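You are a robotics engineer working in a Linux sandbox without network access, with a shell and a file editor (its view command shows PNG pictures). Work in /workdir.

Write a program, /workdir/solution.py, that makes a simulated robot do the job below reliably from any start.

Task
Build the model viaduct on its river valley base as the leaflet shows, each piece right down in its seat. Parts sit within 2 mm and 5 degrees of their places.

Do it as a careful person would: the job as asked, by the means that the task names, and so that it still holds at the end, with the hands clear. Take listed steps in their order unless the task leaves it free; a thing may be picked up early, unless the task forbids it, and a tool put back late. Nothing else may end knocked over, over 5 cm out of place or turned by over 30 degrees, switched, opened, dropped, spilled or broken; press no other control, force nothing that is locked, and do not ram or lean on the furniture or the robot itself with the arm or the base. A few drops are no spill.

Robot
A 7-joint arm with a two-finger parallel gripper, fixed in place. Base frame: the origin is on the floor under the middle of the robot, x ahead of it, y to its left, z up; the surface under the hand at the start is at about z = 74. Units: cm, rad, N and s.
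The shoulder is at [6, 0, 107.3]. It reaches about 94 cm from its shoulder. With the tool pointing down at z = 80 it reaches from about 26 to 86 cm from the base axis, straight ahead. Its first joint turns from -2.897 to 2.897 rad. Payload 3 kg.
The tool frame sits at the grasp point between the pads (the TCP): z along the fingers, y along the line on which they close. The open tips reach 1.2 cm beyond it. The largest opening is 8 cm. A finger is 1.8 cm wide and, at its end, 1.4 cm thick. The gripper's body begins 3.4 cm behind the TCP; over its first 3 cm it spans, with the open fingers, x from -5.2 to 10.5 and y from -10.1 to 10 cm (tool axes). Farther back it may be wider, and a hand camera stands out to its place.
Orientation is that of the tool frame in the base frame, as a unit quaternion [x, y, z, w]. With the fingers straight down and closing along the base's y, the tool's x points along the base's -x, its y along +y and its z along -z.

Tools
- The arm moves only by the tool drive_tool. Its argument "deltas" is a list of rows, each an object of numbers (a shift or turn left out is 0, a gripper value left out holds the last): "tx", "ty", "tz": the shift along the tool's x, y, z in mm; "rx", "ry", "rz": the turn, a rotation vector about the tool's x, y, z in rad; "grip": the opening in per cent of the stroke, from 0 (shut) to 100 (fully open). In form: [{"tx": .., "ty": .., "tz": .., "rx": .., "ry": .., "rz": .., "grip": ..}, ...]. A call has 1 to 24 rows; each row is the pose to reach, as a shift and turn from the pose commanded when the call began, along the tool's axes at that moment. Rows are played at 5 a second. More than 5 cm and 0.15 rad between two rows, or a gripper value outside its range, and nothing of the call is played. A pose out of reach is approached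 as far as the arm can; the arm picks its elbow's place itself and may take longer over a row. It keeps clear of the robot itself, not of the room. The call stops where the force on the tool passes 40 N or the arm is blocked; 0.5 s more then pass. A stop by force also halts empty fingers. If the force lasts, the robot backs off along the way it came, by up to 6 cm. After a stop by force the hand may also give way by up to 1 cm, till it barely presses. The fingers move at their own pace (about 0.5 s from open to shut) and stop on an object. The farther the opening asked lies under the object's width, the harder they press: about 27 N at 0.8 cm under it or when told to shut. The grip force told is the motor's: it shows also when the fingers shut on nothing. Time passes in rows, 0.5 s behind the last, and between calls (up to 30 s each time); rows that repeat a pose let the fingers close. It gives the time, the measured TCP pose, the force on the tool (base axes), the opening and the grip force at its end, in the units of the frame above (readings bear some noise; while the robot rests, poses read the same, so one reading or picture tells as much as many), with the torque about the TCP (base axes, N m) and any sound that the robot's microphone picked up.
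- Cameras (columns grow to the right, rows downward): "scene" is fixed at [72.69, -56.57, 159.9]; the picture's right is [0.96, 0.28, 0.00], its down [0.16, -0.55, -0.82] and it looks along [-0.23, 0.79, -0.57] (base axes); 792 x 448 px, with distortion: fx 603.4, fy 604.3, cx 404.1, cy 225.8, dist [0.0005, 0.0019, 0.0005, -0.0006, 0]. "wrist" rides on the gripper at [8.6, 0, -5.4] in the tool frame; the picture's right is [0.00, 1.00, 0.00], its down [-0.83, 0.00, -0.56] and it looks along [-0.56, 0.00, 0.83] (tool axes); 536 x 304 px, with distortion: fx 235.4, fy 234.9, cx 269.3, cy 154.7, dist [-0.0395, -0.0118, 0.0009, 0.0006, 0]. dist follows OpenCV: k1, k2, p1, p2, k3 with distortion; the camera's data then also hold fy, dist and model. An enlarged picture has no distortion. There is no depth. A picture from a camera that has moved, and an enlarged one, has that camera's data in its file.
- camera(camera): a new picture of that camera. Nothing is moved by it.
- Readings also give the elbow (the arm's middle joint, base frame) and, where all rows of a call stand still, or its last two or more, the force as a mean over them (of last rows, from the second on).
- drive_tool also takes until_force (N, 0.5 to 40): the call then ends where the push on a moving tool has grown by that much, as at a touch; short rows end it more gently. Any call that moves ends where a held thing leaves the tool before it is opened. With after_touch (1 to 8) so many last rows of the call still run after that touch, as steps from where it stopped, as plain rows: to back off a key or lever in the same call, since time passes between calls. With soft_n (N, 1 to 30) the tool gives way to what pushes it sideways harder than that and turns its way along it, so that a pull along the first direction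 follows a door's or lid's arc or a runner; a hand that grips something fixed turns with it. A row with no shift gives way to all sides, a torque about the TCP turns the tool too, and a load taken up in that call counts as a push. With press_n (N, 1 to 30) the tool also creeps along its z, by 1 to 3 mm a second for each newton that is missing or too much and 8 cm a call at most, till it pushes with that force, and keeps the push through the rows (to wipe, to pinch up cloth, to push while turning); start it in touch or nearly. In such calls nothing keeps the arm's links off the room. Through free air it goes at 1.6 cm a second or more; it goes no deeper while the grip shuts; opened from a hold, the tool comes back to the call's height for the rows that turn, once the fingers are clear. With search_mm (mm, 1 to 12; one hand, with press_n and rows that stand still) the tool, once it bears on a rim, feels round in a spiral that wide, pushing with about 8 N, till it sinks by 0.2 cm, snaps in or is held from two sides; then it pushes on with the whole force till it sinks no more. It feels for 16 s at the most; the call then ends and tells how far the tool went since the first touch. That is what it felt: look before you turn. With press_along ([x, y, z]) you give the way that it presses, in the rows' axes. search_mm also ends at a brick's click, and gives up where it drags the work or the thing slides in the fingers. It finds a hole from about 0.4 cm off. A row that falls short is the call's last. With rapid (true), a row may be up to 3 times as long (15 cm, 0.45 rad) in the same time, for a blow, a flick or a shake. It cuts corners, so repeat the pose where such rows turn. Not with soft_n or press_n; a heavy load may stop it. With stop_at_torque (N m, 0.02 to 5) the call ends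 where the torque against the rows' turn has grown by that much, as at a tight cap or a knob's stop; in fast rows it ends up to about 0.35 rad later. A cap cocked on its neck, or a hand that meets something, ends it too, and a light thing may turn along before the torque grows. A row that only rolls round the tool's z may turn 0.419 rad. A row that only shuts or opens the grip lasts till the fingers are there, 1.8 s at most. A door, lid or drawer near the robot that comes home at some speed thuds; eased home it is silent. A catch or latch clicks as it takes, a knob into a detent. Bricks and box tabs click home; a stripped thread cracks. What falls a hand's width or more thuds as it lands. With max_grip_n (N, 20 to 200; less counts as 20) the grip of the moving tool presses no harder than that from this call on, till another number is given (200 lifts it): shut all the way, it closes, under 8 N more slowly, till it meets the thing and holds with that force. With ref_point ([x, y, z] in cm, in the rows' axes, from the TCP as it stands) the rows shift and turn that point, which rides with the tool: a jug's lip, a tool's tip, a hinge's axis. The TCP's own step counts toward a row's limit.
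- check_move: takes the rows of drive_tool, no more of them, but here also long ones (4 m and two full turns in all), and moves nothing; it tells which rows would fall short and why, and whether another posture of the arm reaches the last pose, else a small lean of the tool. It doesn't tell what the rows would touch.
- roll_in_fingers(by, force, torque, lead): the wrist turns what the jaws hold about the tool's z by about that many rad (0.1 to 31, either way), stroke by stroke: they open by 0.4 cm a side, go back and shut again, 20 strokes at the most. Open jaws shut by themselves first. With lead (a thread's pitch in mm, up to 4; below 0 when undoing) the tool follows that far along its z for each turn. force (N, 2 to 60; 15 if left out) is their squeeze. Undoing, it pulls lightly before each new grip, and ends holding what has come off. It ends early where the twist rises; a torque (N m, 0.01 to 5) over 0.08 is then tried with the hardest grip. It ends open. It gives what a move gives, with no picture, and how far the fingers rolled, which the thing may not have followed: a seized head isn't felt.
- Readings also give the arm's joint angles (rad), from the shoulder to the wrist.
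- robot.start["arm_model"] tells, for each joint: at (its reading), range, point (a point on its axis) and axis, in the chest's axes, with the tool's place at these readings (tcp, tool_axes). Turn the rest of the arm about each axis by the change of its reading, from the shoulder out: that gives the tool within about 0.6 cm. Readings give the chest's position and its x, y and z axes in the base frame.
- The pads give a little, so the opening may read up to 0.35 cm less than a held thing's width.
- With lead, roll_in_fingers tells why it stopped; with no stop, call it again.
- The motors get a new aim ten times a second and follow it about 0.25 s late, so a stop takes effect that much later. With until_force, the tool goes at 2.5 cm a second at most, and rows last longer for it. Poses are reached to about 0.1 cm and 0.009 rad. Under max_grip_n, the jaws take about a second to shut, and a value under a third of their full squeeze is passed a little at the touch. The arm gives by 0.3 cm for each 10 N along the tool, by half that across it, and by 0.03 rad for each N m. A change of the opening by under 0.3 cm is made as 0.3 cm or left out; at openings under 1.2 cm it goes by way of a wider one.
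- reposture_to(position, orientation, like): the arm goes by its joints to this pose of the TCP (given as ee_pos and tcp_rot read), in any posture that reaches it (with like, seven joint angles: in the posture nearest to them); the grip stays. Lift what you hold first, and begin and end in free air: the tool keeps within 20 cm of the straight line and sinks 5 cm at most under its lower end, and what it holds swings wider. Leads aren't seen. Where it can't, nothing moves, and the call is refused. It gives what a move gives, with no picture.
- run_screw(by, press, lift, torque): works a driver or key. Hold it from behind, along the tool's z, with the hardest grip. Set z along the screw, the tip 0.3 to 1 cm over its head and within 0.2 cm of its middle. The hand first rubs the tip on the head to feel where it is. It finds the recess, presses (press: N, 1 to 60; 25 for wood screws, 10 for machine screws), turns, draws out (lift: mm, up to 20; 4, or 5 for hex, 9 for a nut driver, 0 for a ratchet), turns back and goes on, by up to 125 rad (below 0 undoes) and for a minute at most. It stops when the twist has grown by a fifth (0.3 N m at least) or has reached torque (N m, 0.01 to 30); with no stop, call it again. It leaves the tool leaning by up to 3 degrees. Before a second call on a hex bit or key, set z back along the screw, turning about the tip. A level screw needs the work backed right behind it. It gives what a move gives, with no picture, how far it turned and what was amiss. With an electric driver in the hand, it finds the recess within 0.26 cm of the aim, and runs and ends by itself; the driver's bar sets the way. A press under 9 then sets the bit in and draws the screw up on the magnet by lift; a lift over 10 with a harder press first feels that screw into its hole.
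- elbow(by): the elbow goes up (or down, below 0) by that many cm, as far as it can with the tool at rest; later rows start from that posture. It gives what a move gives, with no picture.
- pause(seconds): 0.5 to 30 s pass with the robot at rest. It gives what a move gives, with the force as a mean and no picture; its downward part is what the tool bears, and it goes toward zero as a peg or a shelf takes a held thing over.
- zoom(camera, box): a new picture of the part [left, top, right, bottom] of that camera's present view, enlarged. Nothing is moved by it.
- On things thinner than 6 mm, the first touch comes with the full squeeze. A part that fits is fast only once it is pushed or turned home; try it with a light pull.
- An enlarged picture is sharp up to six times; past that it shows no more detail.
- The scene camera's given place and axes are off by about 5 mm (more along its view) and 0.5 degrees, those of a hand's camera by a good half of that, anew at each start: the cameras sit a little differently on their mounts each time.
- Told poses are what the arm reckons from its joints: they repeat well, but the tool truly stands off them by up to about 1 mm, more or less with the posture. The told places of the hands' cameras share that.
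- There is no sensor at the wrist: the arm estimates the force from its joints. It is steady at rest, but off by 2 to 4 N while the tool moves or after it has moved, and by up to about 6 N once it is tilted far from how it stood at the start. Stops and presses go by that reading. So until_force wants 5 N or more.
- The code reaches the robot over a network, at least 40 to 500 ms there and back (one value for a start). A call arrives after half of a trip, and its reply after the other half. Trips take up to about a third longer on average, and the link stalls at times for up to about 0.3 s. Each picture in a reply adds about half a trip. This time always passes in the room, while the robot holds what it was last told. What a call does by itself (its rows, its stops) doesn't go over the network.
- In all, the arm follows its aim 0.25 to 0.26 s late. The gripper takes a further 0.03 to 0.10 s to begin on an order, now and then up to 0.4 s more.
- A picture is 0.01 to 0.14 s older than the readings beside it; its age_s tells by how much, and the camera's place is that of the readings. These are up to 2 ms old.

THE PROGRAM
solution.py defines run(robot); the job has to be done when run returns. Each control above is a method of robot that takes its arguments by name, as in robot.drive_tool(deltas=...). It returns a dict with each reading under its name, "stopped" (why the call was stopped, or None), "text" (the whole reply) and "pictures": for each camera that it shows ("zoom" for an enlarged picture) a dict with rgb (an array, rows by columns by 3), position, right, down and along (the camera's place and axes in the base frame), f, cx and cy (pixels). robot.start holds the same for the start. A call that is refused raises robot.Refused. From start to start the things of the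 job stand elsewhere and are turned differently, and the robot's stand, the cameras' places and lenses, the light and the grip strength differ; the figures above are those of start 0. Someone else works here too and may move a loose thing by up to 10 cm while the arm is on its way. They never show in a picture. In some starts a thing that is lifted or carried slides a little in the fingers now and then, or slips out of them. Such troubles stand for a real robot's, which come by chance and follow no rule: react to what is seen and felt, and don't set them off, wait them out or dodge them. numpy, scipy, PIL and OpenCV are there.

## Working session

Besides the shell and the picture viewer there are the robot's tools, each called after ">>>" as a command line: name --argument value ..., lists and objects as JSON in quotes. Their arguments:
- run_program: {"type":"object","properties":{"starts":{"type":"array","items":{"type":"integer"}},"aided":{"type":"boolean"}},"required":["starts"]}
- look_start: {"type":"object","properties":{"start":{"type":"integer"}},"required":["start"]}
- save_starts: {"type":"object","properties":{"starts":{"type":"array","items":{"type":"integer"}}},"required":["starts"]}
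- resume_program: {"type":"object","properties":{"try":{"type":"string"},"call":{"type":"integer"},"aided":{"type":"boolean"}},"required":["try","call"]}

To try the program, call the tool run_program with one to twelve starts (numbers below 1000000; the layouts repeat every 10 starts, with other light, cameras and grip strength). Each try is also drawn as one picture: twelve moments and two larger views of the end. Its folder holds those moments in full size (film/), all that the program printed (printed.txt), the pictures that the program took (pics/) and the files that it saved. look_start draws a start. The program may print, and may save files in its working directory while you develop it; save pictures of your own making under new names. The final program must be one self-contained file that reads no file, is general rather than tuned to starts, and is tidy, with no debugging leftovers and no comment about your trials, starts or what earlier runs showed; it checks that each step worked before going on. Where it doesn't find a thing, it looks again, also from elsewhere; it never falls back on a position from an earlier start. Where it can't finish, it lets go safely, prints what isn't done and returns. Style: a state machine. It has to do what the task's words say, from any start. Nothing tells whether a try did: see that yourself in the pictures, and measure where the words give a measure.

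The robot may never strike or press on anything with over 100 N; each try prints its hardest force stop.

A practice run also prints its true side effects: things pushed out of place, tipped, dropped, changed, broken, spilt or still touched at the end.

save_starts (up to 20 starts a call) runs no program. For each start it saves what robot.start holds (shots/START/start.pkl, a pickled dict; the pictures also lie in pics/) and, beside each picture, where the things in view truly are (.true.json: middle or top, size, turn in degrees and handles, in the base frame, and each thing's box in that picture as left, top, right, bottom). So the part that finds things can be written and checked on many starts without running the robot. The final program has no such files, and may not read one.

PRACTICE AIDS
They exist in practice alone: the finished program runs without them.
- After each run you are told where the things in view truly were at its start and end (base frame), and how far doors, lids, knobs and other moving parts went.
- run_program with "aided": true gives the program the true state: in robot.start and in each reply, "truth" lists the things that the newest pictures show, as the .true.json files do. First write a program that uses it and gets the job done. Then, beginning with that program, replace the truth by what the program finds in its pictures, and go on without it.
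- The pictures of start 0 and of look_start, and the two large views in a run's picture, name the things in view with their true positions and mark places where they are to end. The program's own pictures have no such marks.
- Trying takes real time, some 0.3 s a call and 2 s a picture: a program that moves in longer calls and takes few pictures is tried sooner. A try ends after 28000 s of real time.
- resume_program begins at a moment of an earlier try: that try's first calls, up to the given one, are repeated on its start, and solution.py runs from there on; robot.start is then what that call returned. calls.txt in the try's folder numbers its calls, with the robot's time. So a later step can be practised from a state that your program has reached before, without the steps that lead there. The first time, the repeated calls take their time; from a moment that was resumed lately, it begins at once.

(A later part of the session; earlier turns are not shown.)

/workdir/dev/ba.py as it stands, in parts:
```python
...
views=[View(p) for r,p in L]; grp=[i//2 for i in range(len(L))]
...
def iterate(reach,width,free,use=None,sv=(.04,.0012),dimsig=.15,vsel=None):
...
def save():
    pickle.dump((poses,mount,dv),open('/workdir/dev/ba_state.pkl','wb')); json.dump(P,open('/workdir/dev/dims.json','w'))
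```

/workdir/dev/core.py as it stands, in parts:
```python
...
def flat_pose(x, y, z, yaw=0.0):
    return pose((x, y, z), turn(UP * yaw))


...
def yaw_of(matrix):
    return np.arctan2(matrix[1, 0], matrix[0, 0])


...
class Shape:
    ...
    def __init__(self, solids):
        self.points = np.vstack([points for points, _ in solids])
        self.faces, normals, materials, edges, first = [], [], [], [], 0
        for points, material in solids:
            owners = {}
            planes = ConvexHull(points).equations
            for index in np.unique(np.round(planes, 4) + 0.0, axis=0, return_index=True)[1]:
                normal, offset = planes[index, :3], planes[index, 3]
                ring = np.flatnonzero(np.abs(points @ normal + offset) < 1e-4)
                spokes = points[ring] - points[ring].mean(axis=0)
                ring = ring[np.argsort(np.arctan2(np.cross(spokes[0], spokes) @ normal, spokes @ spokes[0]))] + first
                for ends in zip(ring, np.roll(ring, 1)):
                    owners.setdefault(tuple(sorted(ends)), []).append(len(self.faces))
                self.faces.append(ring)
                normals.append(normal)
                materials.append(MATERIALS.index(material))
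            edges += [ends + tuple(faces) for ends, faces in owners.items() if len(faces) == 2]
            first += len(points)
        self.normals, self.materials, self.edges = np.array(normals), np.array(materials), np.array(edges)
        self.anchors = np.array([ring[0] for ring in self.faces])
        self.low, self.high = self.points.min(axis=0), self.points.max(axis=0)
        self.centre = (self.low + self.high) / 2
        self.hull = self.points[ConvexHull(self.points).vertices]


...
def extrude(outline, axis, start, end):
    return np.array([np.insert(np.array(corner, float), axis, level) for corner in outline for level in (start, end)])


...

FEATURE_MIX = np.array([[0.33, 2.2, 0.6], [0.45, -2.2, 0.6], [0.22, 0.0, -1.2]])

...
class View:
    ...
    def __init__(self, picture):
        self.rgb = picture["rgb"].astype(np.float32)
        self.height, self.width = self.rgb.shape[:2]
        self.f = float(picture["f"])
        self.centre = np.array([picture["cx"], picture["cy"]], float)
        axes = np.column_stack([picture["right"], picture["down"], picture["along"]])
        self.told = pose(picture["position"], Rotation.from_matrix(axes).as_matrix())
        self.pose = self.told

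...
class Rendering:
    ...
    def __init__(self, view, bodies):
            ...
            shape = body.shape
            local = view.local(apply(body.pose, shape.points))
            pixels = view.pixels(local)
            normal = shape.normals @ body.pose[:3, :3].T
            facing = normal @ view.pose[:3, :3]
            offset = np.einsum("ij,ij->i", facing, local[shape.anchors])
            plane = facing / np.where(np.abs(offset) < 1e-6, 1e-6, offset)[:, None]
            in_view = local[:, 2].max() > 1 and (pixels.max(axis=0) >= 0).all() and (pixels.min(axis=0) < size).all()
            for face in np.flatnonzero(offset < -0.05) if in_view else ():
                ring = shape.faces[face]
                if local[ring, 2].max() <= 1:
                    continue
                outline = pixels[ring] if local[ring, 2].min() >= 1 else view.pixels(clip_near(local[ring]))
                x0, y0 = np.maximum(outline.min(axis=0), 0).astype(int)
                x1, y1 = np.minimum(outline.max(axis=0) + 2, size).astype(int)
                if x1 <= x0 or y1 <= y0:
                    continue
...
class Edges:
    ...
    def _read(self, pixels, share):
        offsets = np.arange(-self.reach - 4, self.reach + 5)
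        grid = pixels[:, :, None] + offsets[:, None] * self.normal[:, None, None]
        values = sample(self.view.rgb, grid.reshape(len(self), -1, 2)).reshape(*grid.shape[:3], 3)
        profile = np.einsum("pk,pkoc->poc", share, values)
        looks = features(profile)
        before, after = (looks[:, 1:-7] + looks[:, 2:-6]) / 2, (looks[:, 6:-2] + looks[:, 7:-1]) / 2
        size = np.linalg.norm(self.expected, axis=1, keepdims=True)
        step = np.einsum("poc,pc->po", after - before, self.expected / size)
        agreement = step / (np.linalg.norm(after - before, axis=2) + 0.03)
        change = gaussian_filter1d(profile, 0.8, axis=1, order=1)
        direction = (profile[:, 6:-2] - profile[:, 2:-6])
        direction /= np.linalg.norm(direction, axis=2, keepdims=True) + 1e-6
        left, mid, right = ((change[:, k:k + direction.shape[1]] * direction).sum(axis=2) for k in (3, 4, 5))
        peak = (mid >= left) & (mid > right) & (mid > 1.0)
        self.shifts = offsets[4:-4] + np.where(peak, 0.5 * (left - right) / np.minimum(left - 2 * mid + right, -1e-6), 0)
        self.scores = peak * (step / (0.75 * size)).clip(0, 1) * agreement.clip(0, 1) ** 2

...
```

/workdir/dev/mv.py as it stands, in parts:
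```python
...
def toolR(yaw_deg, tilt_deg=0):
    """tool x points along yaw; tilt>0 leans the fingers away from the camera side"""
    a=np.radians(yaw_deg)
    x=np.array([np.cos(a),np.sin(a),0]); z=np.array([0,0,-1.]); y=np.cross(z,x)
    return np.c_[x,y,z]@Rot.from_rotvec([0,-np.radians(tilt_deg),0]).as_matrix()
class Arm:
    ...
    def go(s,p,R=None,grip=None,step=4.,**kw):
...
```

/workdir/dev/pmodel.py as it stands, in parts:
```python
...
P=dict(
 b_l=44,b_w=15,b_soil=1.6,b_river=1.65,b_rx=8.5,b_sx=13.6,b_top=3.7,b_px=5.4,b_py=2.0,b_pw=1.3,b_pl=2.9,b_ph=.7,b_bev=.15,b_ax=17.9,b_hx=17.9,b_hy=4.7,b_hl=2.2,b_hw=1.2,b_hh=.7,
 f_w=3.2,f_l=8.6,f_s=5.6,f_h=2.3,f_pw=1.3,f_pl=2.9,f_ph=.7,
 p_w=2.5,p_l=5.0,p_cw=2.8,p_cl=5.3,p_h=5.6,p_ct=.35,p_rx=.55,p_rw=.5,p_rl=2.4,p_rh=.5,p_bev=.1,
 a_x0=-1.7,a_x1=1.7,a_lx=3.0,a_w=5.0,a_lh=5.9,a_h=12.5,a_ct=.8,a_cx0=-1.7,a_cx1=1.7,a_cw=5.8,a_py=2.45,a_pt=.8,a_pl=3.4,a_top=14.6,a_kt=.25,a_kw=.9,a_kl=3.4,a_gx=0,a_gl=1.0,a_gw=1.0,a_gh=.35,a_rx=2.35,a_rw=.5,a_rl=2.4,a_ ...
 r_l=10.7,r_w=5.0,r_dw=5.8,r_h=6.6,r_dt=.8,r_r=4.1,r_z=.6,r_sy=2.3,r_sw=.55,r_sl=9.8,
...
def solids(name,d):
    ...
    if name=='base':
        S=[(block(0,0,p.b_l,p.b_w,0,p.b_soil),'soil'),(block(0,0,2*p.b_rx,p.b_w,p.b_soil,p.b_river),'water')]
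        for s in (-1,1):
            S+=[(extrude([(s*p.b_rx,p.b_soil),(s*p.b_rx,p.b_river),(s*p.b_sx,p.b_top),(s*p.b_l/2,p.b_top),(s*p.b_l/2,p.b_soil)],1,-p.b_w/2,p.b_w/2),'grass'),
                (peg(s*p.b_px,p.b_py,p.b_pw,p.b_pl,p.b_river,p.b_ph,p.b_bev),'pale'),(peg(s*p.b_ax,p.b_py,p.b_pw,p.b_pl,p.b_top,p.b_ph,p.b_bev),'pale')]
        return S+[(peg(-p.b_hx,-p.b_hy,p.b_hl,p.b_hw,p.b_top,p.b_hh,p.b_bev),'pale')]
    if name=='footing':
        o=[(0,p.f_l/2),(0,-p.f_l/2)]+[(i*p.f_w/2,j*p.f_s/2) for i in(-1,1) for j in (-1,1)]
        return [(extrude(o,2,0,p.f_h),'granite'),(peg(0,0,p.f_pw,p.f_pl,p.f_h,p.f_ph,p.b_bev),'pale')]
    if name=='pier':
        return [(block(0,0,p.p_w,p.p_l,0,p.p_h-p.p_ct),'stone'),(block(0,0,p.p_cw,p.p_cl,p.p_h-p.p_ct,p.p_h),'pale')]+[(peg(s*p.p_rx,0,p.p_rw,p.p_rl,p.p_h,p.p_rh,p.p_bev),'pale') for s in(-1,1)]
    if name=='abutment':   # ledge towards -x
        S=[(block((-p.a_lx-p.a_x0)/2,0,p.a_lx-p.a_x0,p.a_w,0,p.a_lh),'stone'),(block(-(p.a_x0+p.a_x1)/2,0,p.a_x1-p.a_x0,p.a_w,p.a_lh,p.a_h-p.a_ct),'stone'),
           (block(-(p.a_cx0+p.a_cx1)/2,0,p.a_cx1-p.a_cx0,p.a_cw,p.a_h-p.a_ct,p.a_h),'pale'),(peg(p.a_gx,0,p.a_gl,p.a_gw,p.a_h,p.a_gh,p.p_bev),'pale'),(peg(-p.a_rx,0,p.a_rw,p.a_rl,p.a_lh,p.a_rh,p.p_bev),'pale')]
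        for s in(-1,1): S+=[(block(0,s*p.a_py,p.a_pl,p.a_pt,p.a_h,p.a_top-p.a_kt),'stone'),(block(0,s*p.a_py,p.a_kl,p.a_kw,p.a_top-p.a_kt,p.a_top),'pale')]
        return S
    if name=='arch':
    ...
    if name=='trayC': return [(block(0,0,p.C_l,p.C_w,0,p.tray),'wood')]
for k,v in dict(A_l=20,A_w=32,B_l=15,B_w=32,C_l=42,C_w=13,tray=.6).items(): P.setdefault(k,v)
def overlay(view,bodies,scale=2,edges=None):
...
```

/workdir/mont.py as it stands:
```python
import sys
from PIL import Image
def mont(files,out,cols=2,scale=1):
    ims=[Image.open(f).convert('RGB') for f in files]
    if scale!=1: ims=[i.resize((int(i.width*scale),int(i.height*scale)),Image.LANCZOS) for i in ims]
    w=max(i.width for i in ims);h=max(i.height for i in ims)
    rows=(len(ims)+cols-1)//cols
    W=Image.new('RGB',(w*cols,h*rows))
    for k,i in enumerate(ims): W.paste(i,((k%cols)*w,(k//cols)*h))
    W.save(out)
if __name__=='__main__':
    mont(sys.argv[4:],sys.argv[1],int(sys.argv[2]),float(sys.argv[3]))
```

View /tmp/a.png

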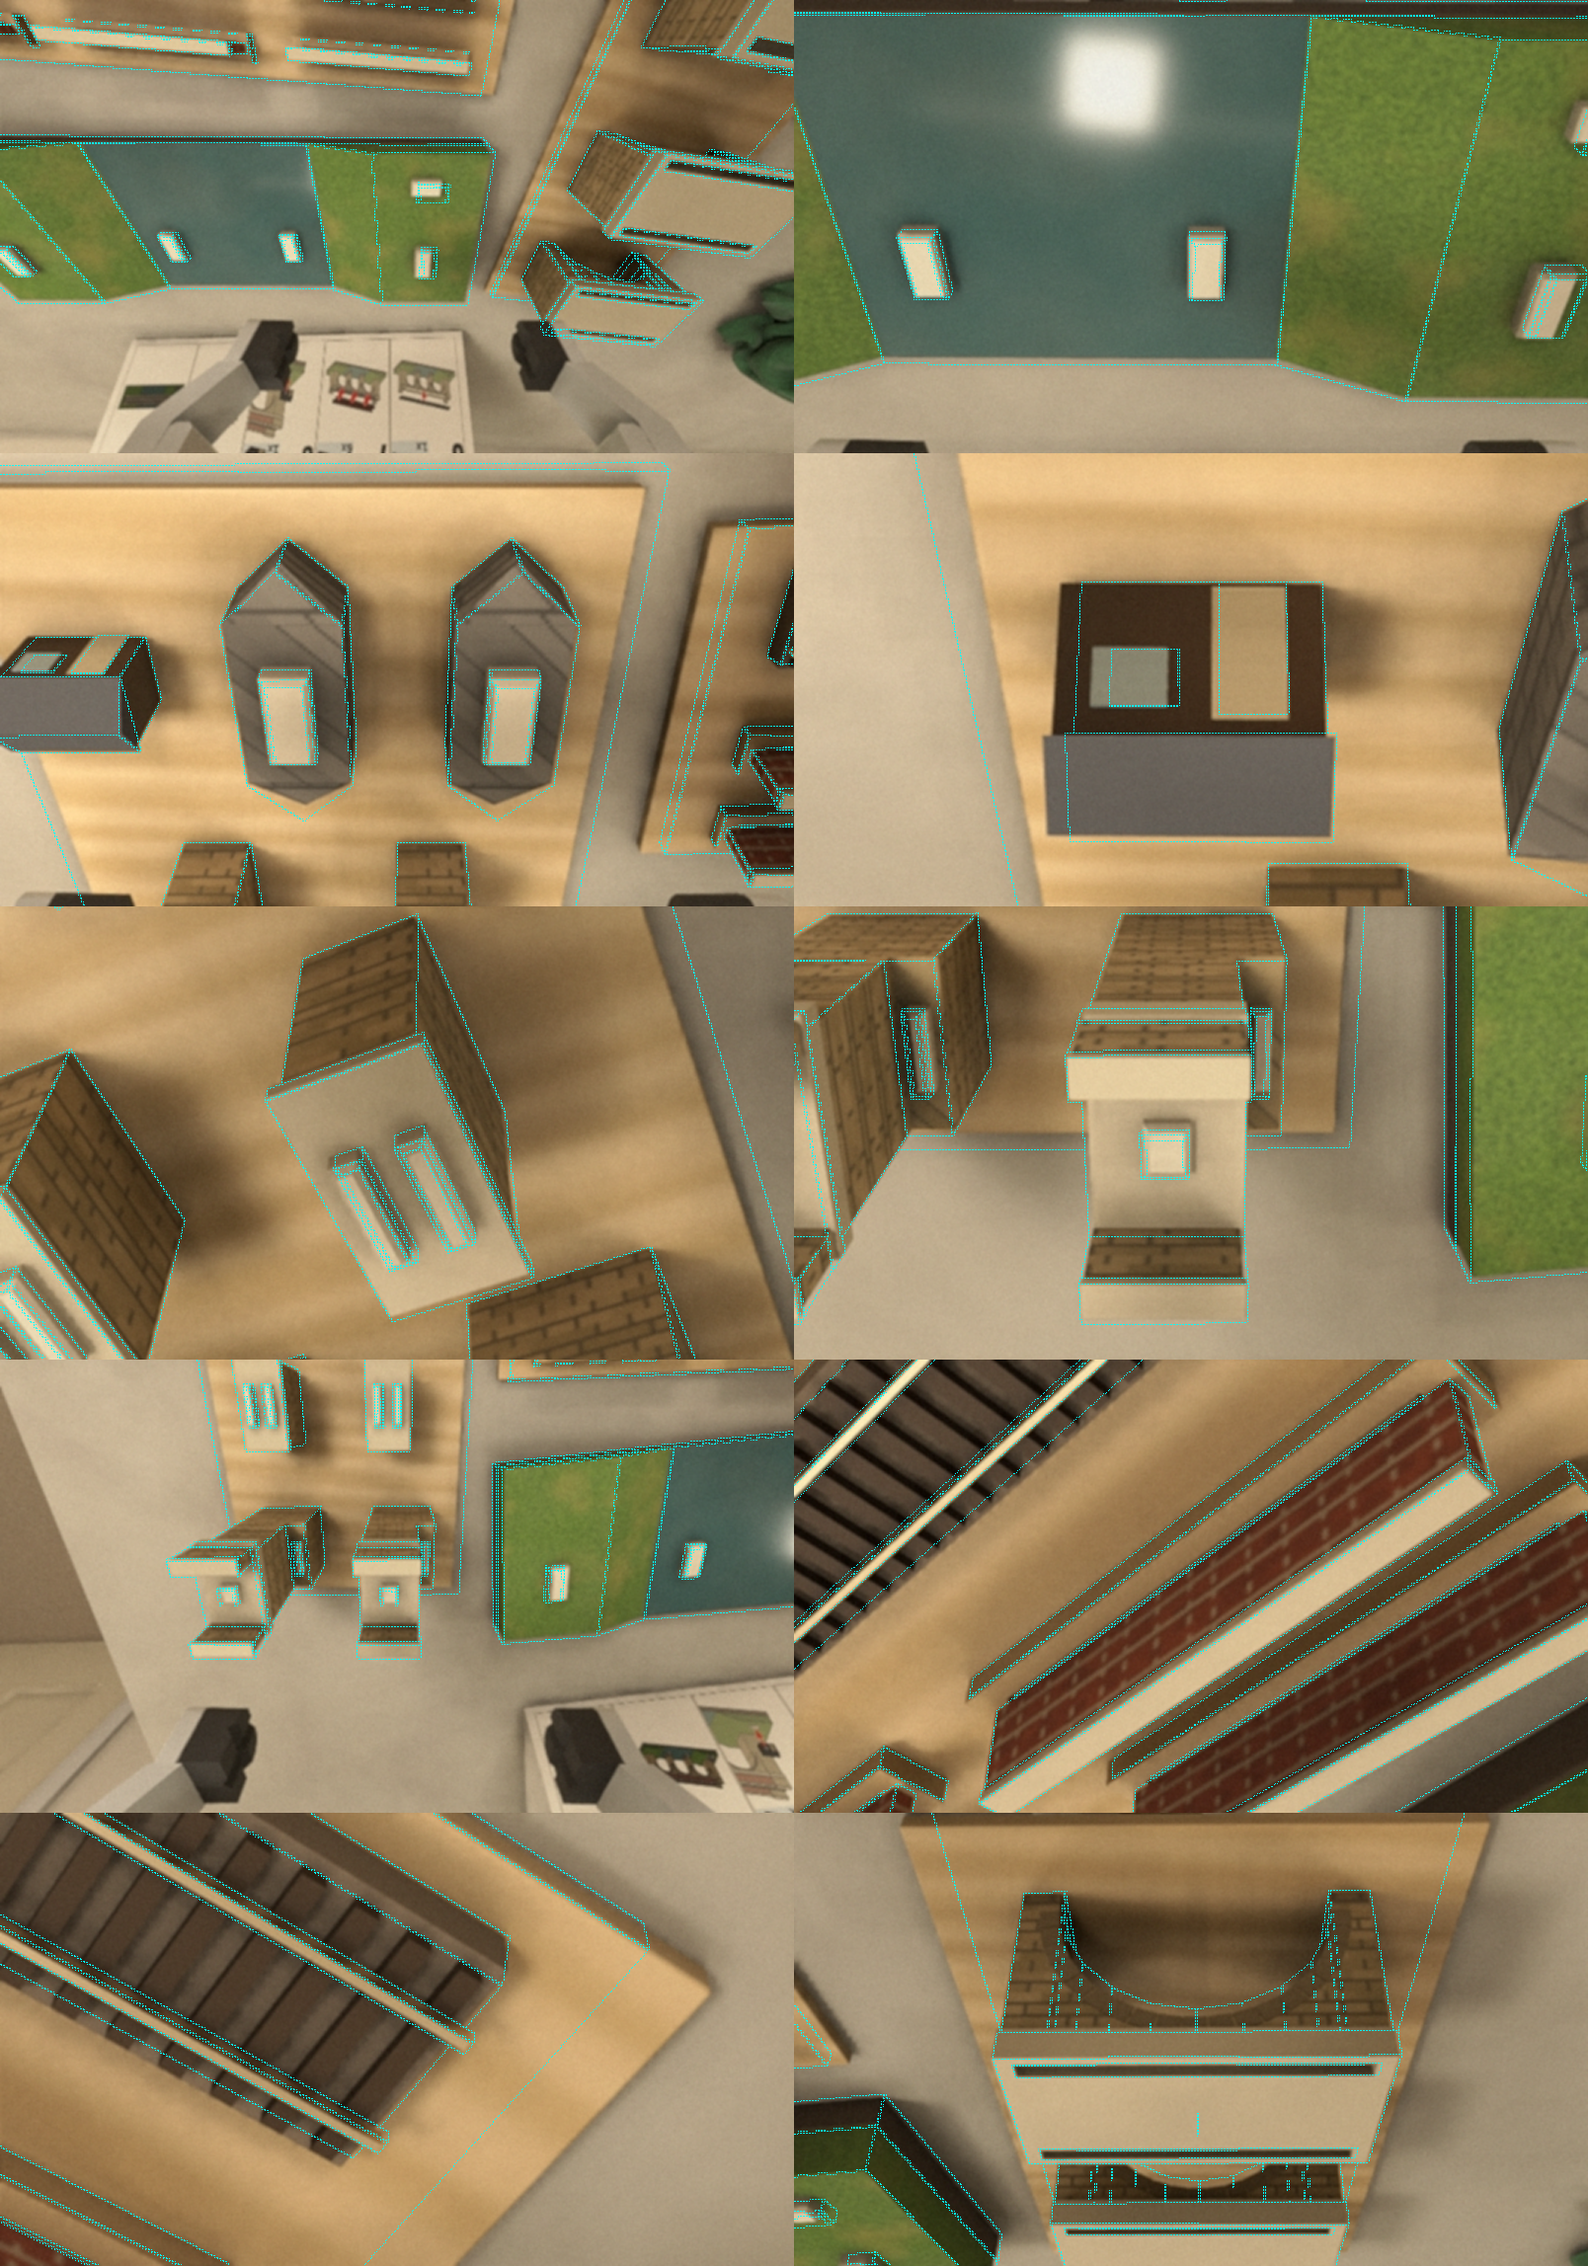

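```bash
cd /workdir/dev; python3 - <<'E'
import re
s=open('core.py').read()
s=s.replace('''self.centre = np.array([picture["cx"], picture["cy"]], float)''','''self.centre = np.array([picture["cx"], picture["cy"]], float) - 0.5''')
s=s.replace('''        change = gaussian_filter1d(profile, 0.8, axis=1, order=1)
        direction = (profile[:, 6:-2] - profile[:, 2:-6])
''','''        light = np.einsum("pk,pkoc->poc", share, 255 * (values / 255) ** GAMMA)
        change = gaussian_filter1d(light, 0.8, axis=1, order=1)
        direction = light[:, 6:-2] - light[:, 2:-6]
''').replace("(mid > 1.0)","(mid > 0.2)")
s=s.replace("FEATURE_MIX =","GAMMA = 2.2\nFEATURE_MIX =")
s=s.replace('''        for points, material in solids:
            owners = {}
            planes = ConvexHull(points).equations
''','''        bounds = [ConvexHull(points).equations for points, _ in solids]
        for (points, material), planes in zip(solids, bounds):
            owners = {}
''')
s=s.replace('''                self.faces.append(ring)
''','''                skin = self.points[ring] * 0.99 + self.points[ring].mean(axis=0) * 0.01 + normal * 1e-3
                buried.append(any((skin @ other[:, :3].T + other[:, 3] < 1e-4).all() for other in bounds))
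                self.faces.append(ring)
''').replace("self.faces, normals, materials, edges, first = [], [], [], [], 0","self.faces, normals, materials, edges, buried, first = [], [], [], [], [], 0")
s=s.replace('''        self.anchors =''','''        self.exposed = ~np.array(buried)
        self.edges = self.edges[self.exposed[self.edges[:, 2:]].any(axis=1)]
        self.anchors =''').replace("np.flatnonzero(offset < -0.05)","np.flatnonzero(shape.exposed & (offset < -0.05))")
open('core.py','w').write(s)
s=open('pmodel.py').read()
s=s.replace("return [(extrude(o,2,0,p.f_h),'granite')","e=extrude(o,2,0,p.f_h); e[[1,3],2]=p.f_tip\n        return [(e,'granite')")
s=s.replace("tray=.6)","tray=.6,f_tip=1.8)")
open('pmodel.py','w').write(s)
E
time python3 -c "
from ba import *
import ba
P.update(h_l=3.6,h_rl=3.8,h_dx=-.8,h_dw=1.0,h_gx=.85,h_gw=1.0,A_l=18.5,A_w=30.5,B_l=16,B_w=30,C_l=43,b_ax=17.8,b_hx=17.6,b_hy=4.9,r_sl=9.6)
poses[11]=poses[11]@flat_pose(.15,0,0)
poses[-3]=poses[-3]@flat_pose(0,0,0)
t=lambda n:n.startswith('tray')
for reach,w in [(40,25),(25,12),(12,6)]: iterate(reach,w,lambda k:k[0] in 'ABC',t,sv=(.001,.00003),dimsig=2,vsel=lambda i:views[i].f<500)
for reach,w in [(12,6),(8,4),(8,4),(6,3),(5,2),(5,2),(5,2)]: sd=iterate(reach,w,lambda k:k not in('b_l','tray','t_l'),dimsig=.1)
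print(' '.join(f'{k}={P[k]:.3f}'+('?' if sd.get(k,0)>.02 else '') for k in P))
for n,p in zip(names,poses): print(n,p[:2,3].round(2),np.degrees(yaw_of(p)).round(2),end='; ')
print(ba.dv.std(0).round(4))
save()
"
```

```text
1929 rms 0.662 inl 0.88 mount [ 0.0534 -0.0463 -0.1373  0.0011 -0.0037 -0.0015] bias [ 0.1022  0.0847 -0.0384 -0.0002]
1939 rms 0.517 inl 0.9 mount [ 0.0768 -0.0536 -0.1481  0.0011 -0.0044 -0.0016] bias [ 0.1677  0.111  -0.135   0.    ]
1947 rms 0.384 inl 0.9 mount [ 0.0785 -0.0604 -0.1555  0.0012 -0.0043 -0.0016] bias [ 0.1207  0.1759 -0.2065  0.0004]
15705 rms 0.361 inl 0.9 mount [ 0.0744 -0.0911 -0.1508 -0.0004 -0.0044 -0.0017] bias [-0.0239  0.0927 -0.0394 -0.0003]
15927 rms 0.273 inl 0.91 mount [ 0.069  -0.0936 -0.1566 -0.0004 -0.0043 -0.0016] bias [-0.0522  0.08   -0.0282 -0.0002]
16189 rms 0.272 inl 0.91 mount [ 0.067  -0.0934 -0.1582 -0.0004 -0.0042 -0.0016] bias [-0.0567  0.0856 -0.0219 -0.0002]
16197 rms 0.234 inl 0.91 mount [ 0.0665 -0.0942 -0.1581 -0.0005 -0.0043 -0.0016] bias [-0.066   0.0949 -0.0191 -0.0004]
16201 rms 0.198 inl 0.91 mount [ 0.0671 -0.0954 -0.1588 -0.0005 -0.0043 -0.0016] bias [-0.0714  0.0917 -0.0185 -0.0001]
16200 rms 0.198 inl 0.91 mount [ 0.0668 -0.0954 -0.1582 -0.0006 -0.0042 -0.0016] bias [-0.0716  0.0953 -0.0146 -0.0001]
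16104 rms 0.197 inl 0.91 mount [ 0.0673 -0.0953 -0.1581 -0.0005 -0.0043 -0.0016] bias [-0.0686  0.0957 -0.0188 -0.0001]
b_l=44.000 b_w=14.859 b_soil=1.365 b_river=1.438 b_rx=8.538 b_sx=13.502? b_top=3.625 b_px=5.408 b_py=2.003 b_pw=1.359 b_pl=2.967? b_ph=0.726? b_bev=0.094? b_ax=17.530 b_hx=17.520? b_hy=4.993? b_hl=2.164? b_hw=1.206? b_hh=0.638? f_w=3.196 f_l=8.622 f_s=5.625 f_h=2.222 f_pw=1.347 f_pl=2.968 f_ph=0.710? p_w=2.506 p_l=4.987 p_cw=2.783 p_cl=5.276 p_h=5.488 p_ct=0.352 p_rx=0.645 p_rw=0.588 p_rl=2.334? p_rh=0.471 p_bev=-0.000 a_x0=-1.632 a_x1=1.748 a_lx=3.014 a_w=4.999 a_lh=5.495? a_h=12.098 a_ct=0.973 a_cx0=-1.645? a_cx1=1.749 a_cw=5.783? a_py=2.428 a_pt=0.746? a_pl=3.299? a_top=14.592 a_kt=0.257 a_kw=0.828 a_kl=3.394? a_gx=-0.072? a_gl=1.043? a_gw=1.182? a_gh=0.580? a_rx=2.379? a_rw=0.566? a_rl=2.329? a_rh=0.406? r_l=10.721 r_w=5.016 r_dw=5.793 r_h=6.631 r_dt=0.966 r_r=4.179? r_z=0.818? r_sy=2.302 r_sw=0.576 r_sl=9.701 t_l=39.000 t_w=3.382 t_tw=3.396 t_h=0.820 t_ry=0.875 t_rw=0.123 t_top=1.323 t_sl=2.800? w_l=10.611 w_t=0.598 w_kt=0.611 w_h=2.867 w_kh=0.194 w_z=0.660 w_tl=9.700? h_l=3.588 h_w=2.407 h_h=2.521 h_rl=3.812 h_rw=2.614 h_top=3.321 h_dx=-0.804 h_dw=1.001 h_dh=2.207 h_gx=0.795 h_gw=1.004 h_g0=1.097 h_g1=2.024 o_l=11.196 o_w=1.566 o_h=0.647 A_l=18.973 A_w=30.933? B_l=16.965 B_w=30.972? C_l=43.958 C_w=12.945 tray=0.600 f_tip=1.611
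base [44.59 59.41] -41.41; footing [49.91 24.8 ] -47.26; footing [54.12 20.25] -47.23; pier [58.83 30.32] -47.21; pier [64.27 24.45] -47.18; abutment [66.07 37.22] -47.19; abutment [72.33 30.46] -47.17; arch [ 6.68 72.31] -49.68; arch [14.62 79.04] -49.7; arch [22.56 85.78] -49.74; track [28.98 43.1 ] -45.08; hut [58.47 15.54] -47.18; parapet [22.75 56.7 ] -45.03; holder [22.77 56.69] -45.07; parapet [32.65 46.76] -45.09; holder [32.66 46.77] -45.07; parapet [42.55 36.86] -45.1; holder [42.56 36.86] -45.11; parapet [25.3  59.25] -45.04; holder [25.32 59.24] -45.05; parapet [35.2  49.31] -45.09; holder [35.21 49.33] -44.97; parapet [45.09 39.41] -45.05; holder [45.11 39.41] -45.12; trayA [61.16 27.02] -47.19; trayB [14.62 79.03] -49.69; trayC [31.8  45.91] -45.06; [0.0148 0.015  0.0179 0.0006 0.0005 0.0005]
real	0m25.964s
user	0m28.577s
sys	0m0.796s
```

```bash
cd /workdir; cat dev/mv.py > solution.py; cat >> solution.py <<'E'
def run(robot):
    a=Arm(robot); log=[]
    sc=robot.start['pictures']['scene']
    def zoom(c,size,tag):
        q=(np.array(c)-sc['position'])@np.c_[sc['right'],sc['down'],sc['along']]
        u=q[:2]/q[2]*sc['f']+[sc['cx'],sc['cy']]; h=size/q[2]*sc['f']/2
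        box=[max(u[0]-h*1.77,0),max(u[1]-h,0),min(u[0]+h*1.77,792),min(u[1]+h,448)]
        log.append((tag,a.last,robot.zoom(camera='scene',box=[float(b) for b in box])['pictures']['zoom']))
    def wz(tag,box=(0,0,536,304)):
        log.append((tag,a.last,robot.zoom(camera='wrist',box=list(box))['pictures']['zoom']))
    def show(tag,x,y,z,yaw,w,depth,size,tilt=0):
        R=toolR(yaw,tilt)
        a.go([a.p[0],a.p[1],100]); a.go([x,y,100],R,grip=min(100,(w+1.4)/8*100)); a.go([x,y,z+5]); a.go([x,y,z],step=2)
        r=a.go([x,y,z],grip=0); r=a.go([x,y,z],grip=0); print(tag,r['finger_gap'],r['gripper_force'],r['contact_force'],r['ee_pos'],r['stopped'])
        wz(tag+'0')
        r=a.go([x,y,z+3],step=1); print('  ',r['finger_gap'],r['contact_force'],r['ee_pos'])
        wz(tag+'1')
        a.go([x,y,104]); a.go([20,52,104],toolR(180)); 
        R2=toolR(180,-85); r=a.go([10,52,108],R2); print('  ',r['ee_pos'],r['stopped'],r['joint angles'])
        c=a.p+R2[:,2]*depth
        if tag=='track':
            zoom(c+R2[:,0]*17.9,7,tag); zoom(c-R2[:,0]*17.9,7,tag)
        else: zoom(c,size,tag)
        wz(tag+'2')
        a.go([20,52,104],toolR(180)); a.go([x,y,104],R); a.go([x,y,z+2]); r=a.go([x,y,z],step=.5,until_force=8); print('  ',r['ee_pos'],r['stopped'])
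        a.go(a.p,grip=min(100,(w+1.4)/8*100)); a.go([x,y,z+8])
    for yaw,g in ((270,100),(180,30),(90,10)):
        a.go([20,45,100],toolR(yaw),grip=g); zoom([20,45,108],26,'hand'); wz('hand')
    show('footing',49.91,24.8,76.1,222.8,3.2,1.5,9)
    show('pier',58.83,30.32,79.1,222.8,2.8,4.5,7)
    show('abut',66.05,37.25,86.6,132.8,5.8,12,7)
    show('arch',6.68,72.31,80.7,310.3,5.8,6,13)
    show('parapet',32.65,46.76,77.9,315,.6,2,12)
    show('hut',58.47,15.54,76.9,222.8,3.8,2.3,5)
    show('track',28.98,43.1,76.0,315,3.4,1.3,7)
    pickle.dump(log,open('log.pkl','wb'))
E
```

```text
(no output)
```

>>> run_program --starts '[6]'

```text
start 6: the program ran to its end; ended at 266 s after 151 calls; force stops 4, the hardest at 59 N; side effects: none; picture: runs/006_start6/film.png
truly, at the start (base frame, cm): river valley base middle [44.6, 59.4, 76.2], turned -41.0 degrees; pier footing middle [49.9, 24.9, 76.1], turned -47.0 degrees; viaduct pier middle [58.8, 30.4, 77.6], turned -47.0 degrees; viaduct abutment middle [65.6, 37.8, 81.9], turned -47.0 degrees; pier footing middle [54.1, 20.3, 76.1], turned -47.0 degrees; viaduct pier middle [64.3, 24.5, 77.6], turned -47.0 degrees; viaduct abutment middle [71.9, 31.1, 81.9], turned -47.0 degrees; viaduct arch middle [6.7, 72.3, 77.9], turned -50.0 degrees; viaduct arch middle [14.6, 79.0, 77.9], turned -50.0 degrees; viaduct arch middle [22.6, 85.8, 77.9], turned -50.0 degrees; ballasted track middle [29.0, 43.1, 75.2], turned -45.0 degrees; brick parapet middle [22.8, 56.7, 76.0], turned -45.0 degrees; brick parapet middle [32.7, 46.8, 76.0], turned -45.0 degrees; brick parapet middle [42.6, 36.9, 76.0], turned -45.0 degrees; brick parapet middle [25.3, 59.3, 76.0], turned -45.0 degrees; brick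 parapet middle [35.2, 49.4, 76.0], turned -45.0 degrees
truly, at the end (base frame, cm): river valley base middle [44.6, 59.4, 76.2], turned -41.0 degrees; pier footing middle [49.0, 22.8, 76.1], turned -46.0 degrees; viaduct pier middle [55.4, 33.5, 75.8], turned 131.0 degrees; viaduct abutment middle [65.6, 37.8, 81.9], turned -47.0 degrees; pier footing middle [54.2, 20.3, 76.1], turned -47.0 degrees; viaduct pier middle [64.3, 24.5, 77.6], turned -47.0 degrees; viaduct abutment middle [71.9, 31.1, 81.9], turned -47.0 degrees; viaduct arch middle [6.7, 72.3, 77.9], turned -50.0 degrees; viaduct arch middle [14.6, 79.0, 77.9], turned -50.0 degrees; viaduct arch middle [22.6, 85.8, 77.9], turned -50.0 degrees; ballasted track middle [29.0, 43.1, 75.2], turned -45.0 degrees; brick parapet middle [22.8, 56.7, 76.0], turned -45.0 degrees; brick parapet middle [32.7, 46.8, 76.0], turned -45.0 degrees; brick parapet middle [42.6, 36.9, 76.0], turned -45.0 degrees; brick parapet middle [25.3, 59.3, 76.0], turned -45.0 degrees; brick parapet middle [35.2, 49.4, 76.0], turned -45.0 degrees
footing 0.0 0.1 [-1.0, -1.9, 5.2] [50.48, 25.58, 78.06] stopped in row 3: the force on the tool passed its limit at 42 N (the readings are from after the stop); the commanded pose is now the measured one
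   0.0 [1.1, 1.0, 0.1] [49.92, 24.91, 78.99]
   [10.17, 51.98, 108.16] None [-1.197, -0.508, 2.142, 1.957, 1.417, 2.192, 0.696]
   [49.95, 24.92, 78.82] stopped in row 2: the force on the tool changed by as much as was asked; the commanded pose now lies on the row's line, as far along as the tool got
pier 0.0 33.7 [0.1, 0.9, -0.5] [58.84, 30.33, 79.08] None
   0.0 [-0.1, 1.0, 0.3] [58.8, 30.33, 82.06]
   [10.01, 51.96, 108.03] None [-1.243, -0.475, 2.208, 1.96, 1.389, 2.154, 0.693]
   [58.85, 30.33, 79.13] None
abut 5.78 45.2 [-0.1, -0.6, 0.2] [66.09, 37.27, 86.61] None
   5.78 [-0.6, 1.0, -2.8] [66.06, 37.23, 89.64]
   [10.04, 51.9, 108.0] None [0.103, 0.585, 1.131, 2.026, 0.846, 1.511, 0.955]
   [66.04, 37.22, 86.63] None
arch 5.78 45.1 [-1.1, 0.9, 1.8] [6.71, 72.31, 80.75] None
   5.78 [-0.3, -1.1, -1.7] [6.67, 72.31, 83.79]
   [9.97, 51.96, 107.99] None [0.045, 0.668, 1.215, 2.033, 0.778, 1.456, 0.998]
   [6.71, 72.28, 80.77] None
parapet 0.54 45.4 [-0.1, 0.7, 0.9] [32.68, 46.76, 77.93] None
   0.54 [0.8, 0.4, -0.8] [32.63, 46.73, 80.91]
   [10.02, 51.97, 108.03] None [-0.079, 1.016, 1.433, 2.065, 0.469, 1.271, 1.222]
   [32.65, 46.8, 77.91] None
hut 3.71 45.2 [-0.9, 0.3, -0.7] [58.47, 15.56, 76.82] None
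   3.71 [-0.1, -0.2, -0.2] [58.41, 15.55, 79.86]
   [10.05, 51.91, 108.05] None [-1.326, -0.426, 2.313, 1.965, 1.353, 2.101, 0.705]
   [58.47, 15.51, 76.85] None
track 3.34 44.8 [0.0, -0.6, -0.7] [28.98, 43.15, 75.99] None
   3.34 [-0.2, 0.7, -2.3] [28.98, 43.12, 78.95]
   [10.05, 51.94, 107.97] None [-1.272, -0.456, 2.246, 1.962, 1.374, 2.131, 0.698]
   [28.96, 43.12, 76.01] None
```

```bash
cd /workdir/runs/006_start6; python3 -c "
import pickle
from PIL import Image
L=pickle.load(open('log.pkl','rb'))
for i,(t,r,p) in enumerate(L): Image.fromarray(p['rgb']).save(f'/tmp/x{i:02d}.png'); print(i,t,end='; ')
"; sed -n 9,22p calls.txt; cd /tmp; python3 /workdir/mont.py /tmp/a.png 2 1 x00.png x02.png x04.png x06.png; python3 /workdir/mont.py /tmp/b.png 2 1 x16.png x20.png x24.png x28.png x32.png x33.png
```

```text
0 hand; 1 hand; 2 hand; 3 hand; 4 hand; 5 hand; 6 footing0; 7 footing1; 8 footing; 9 footing2; 10 pier0; 11 pier1; 12 pier; 13 pier2; 14 abut0; 15 abut1; 16 abut; 17 abut2; 18 arch0; 19 arch1; 20 arch; 21 arch2; 22 parapet0; 23 parapet1; 24 parapet; 25 parapet2; 26 hut0; 27 hut1; 28 hut; 29 hut2; 30 track0; 31 track1; 32 track; 33 track; 34 track2; 9 11.3 s zoom
10 12.5 s drive_tool
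11 17.0 s drive_tool
12 18.8 s drive_tool
13 19.9 s drive_tool
14 21.0 s drive_tool
15 22.3 s drive_tool
16 22.5 s zoom
17 23.9 s drive_tool
18 24.1 s zoom
19 26.5 s drive_tool
20 29.6 s drive_tool
21 32.8 s drive_tool
22 33.0 s zoom
```

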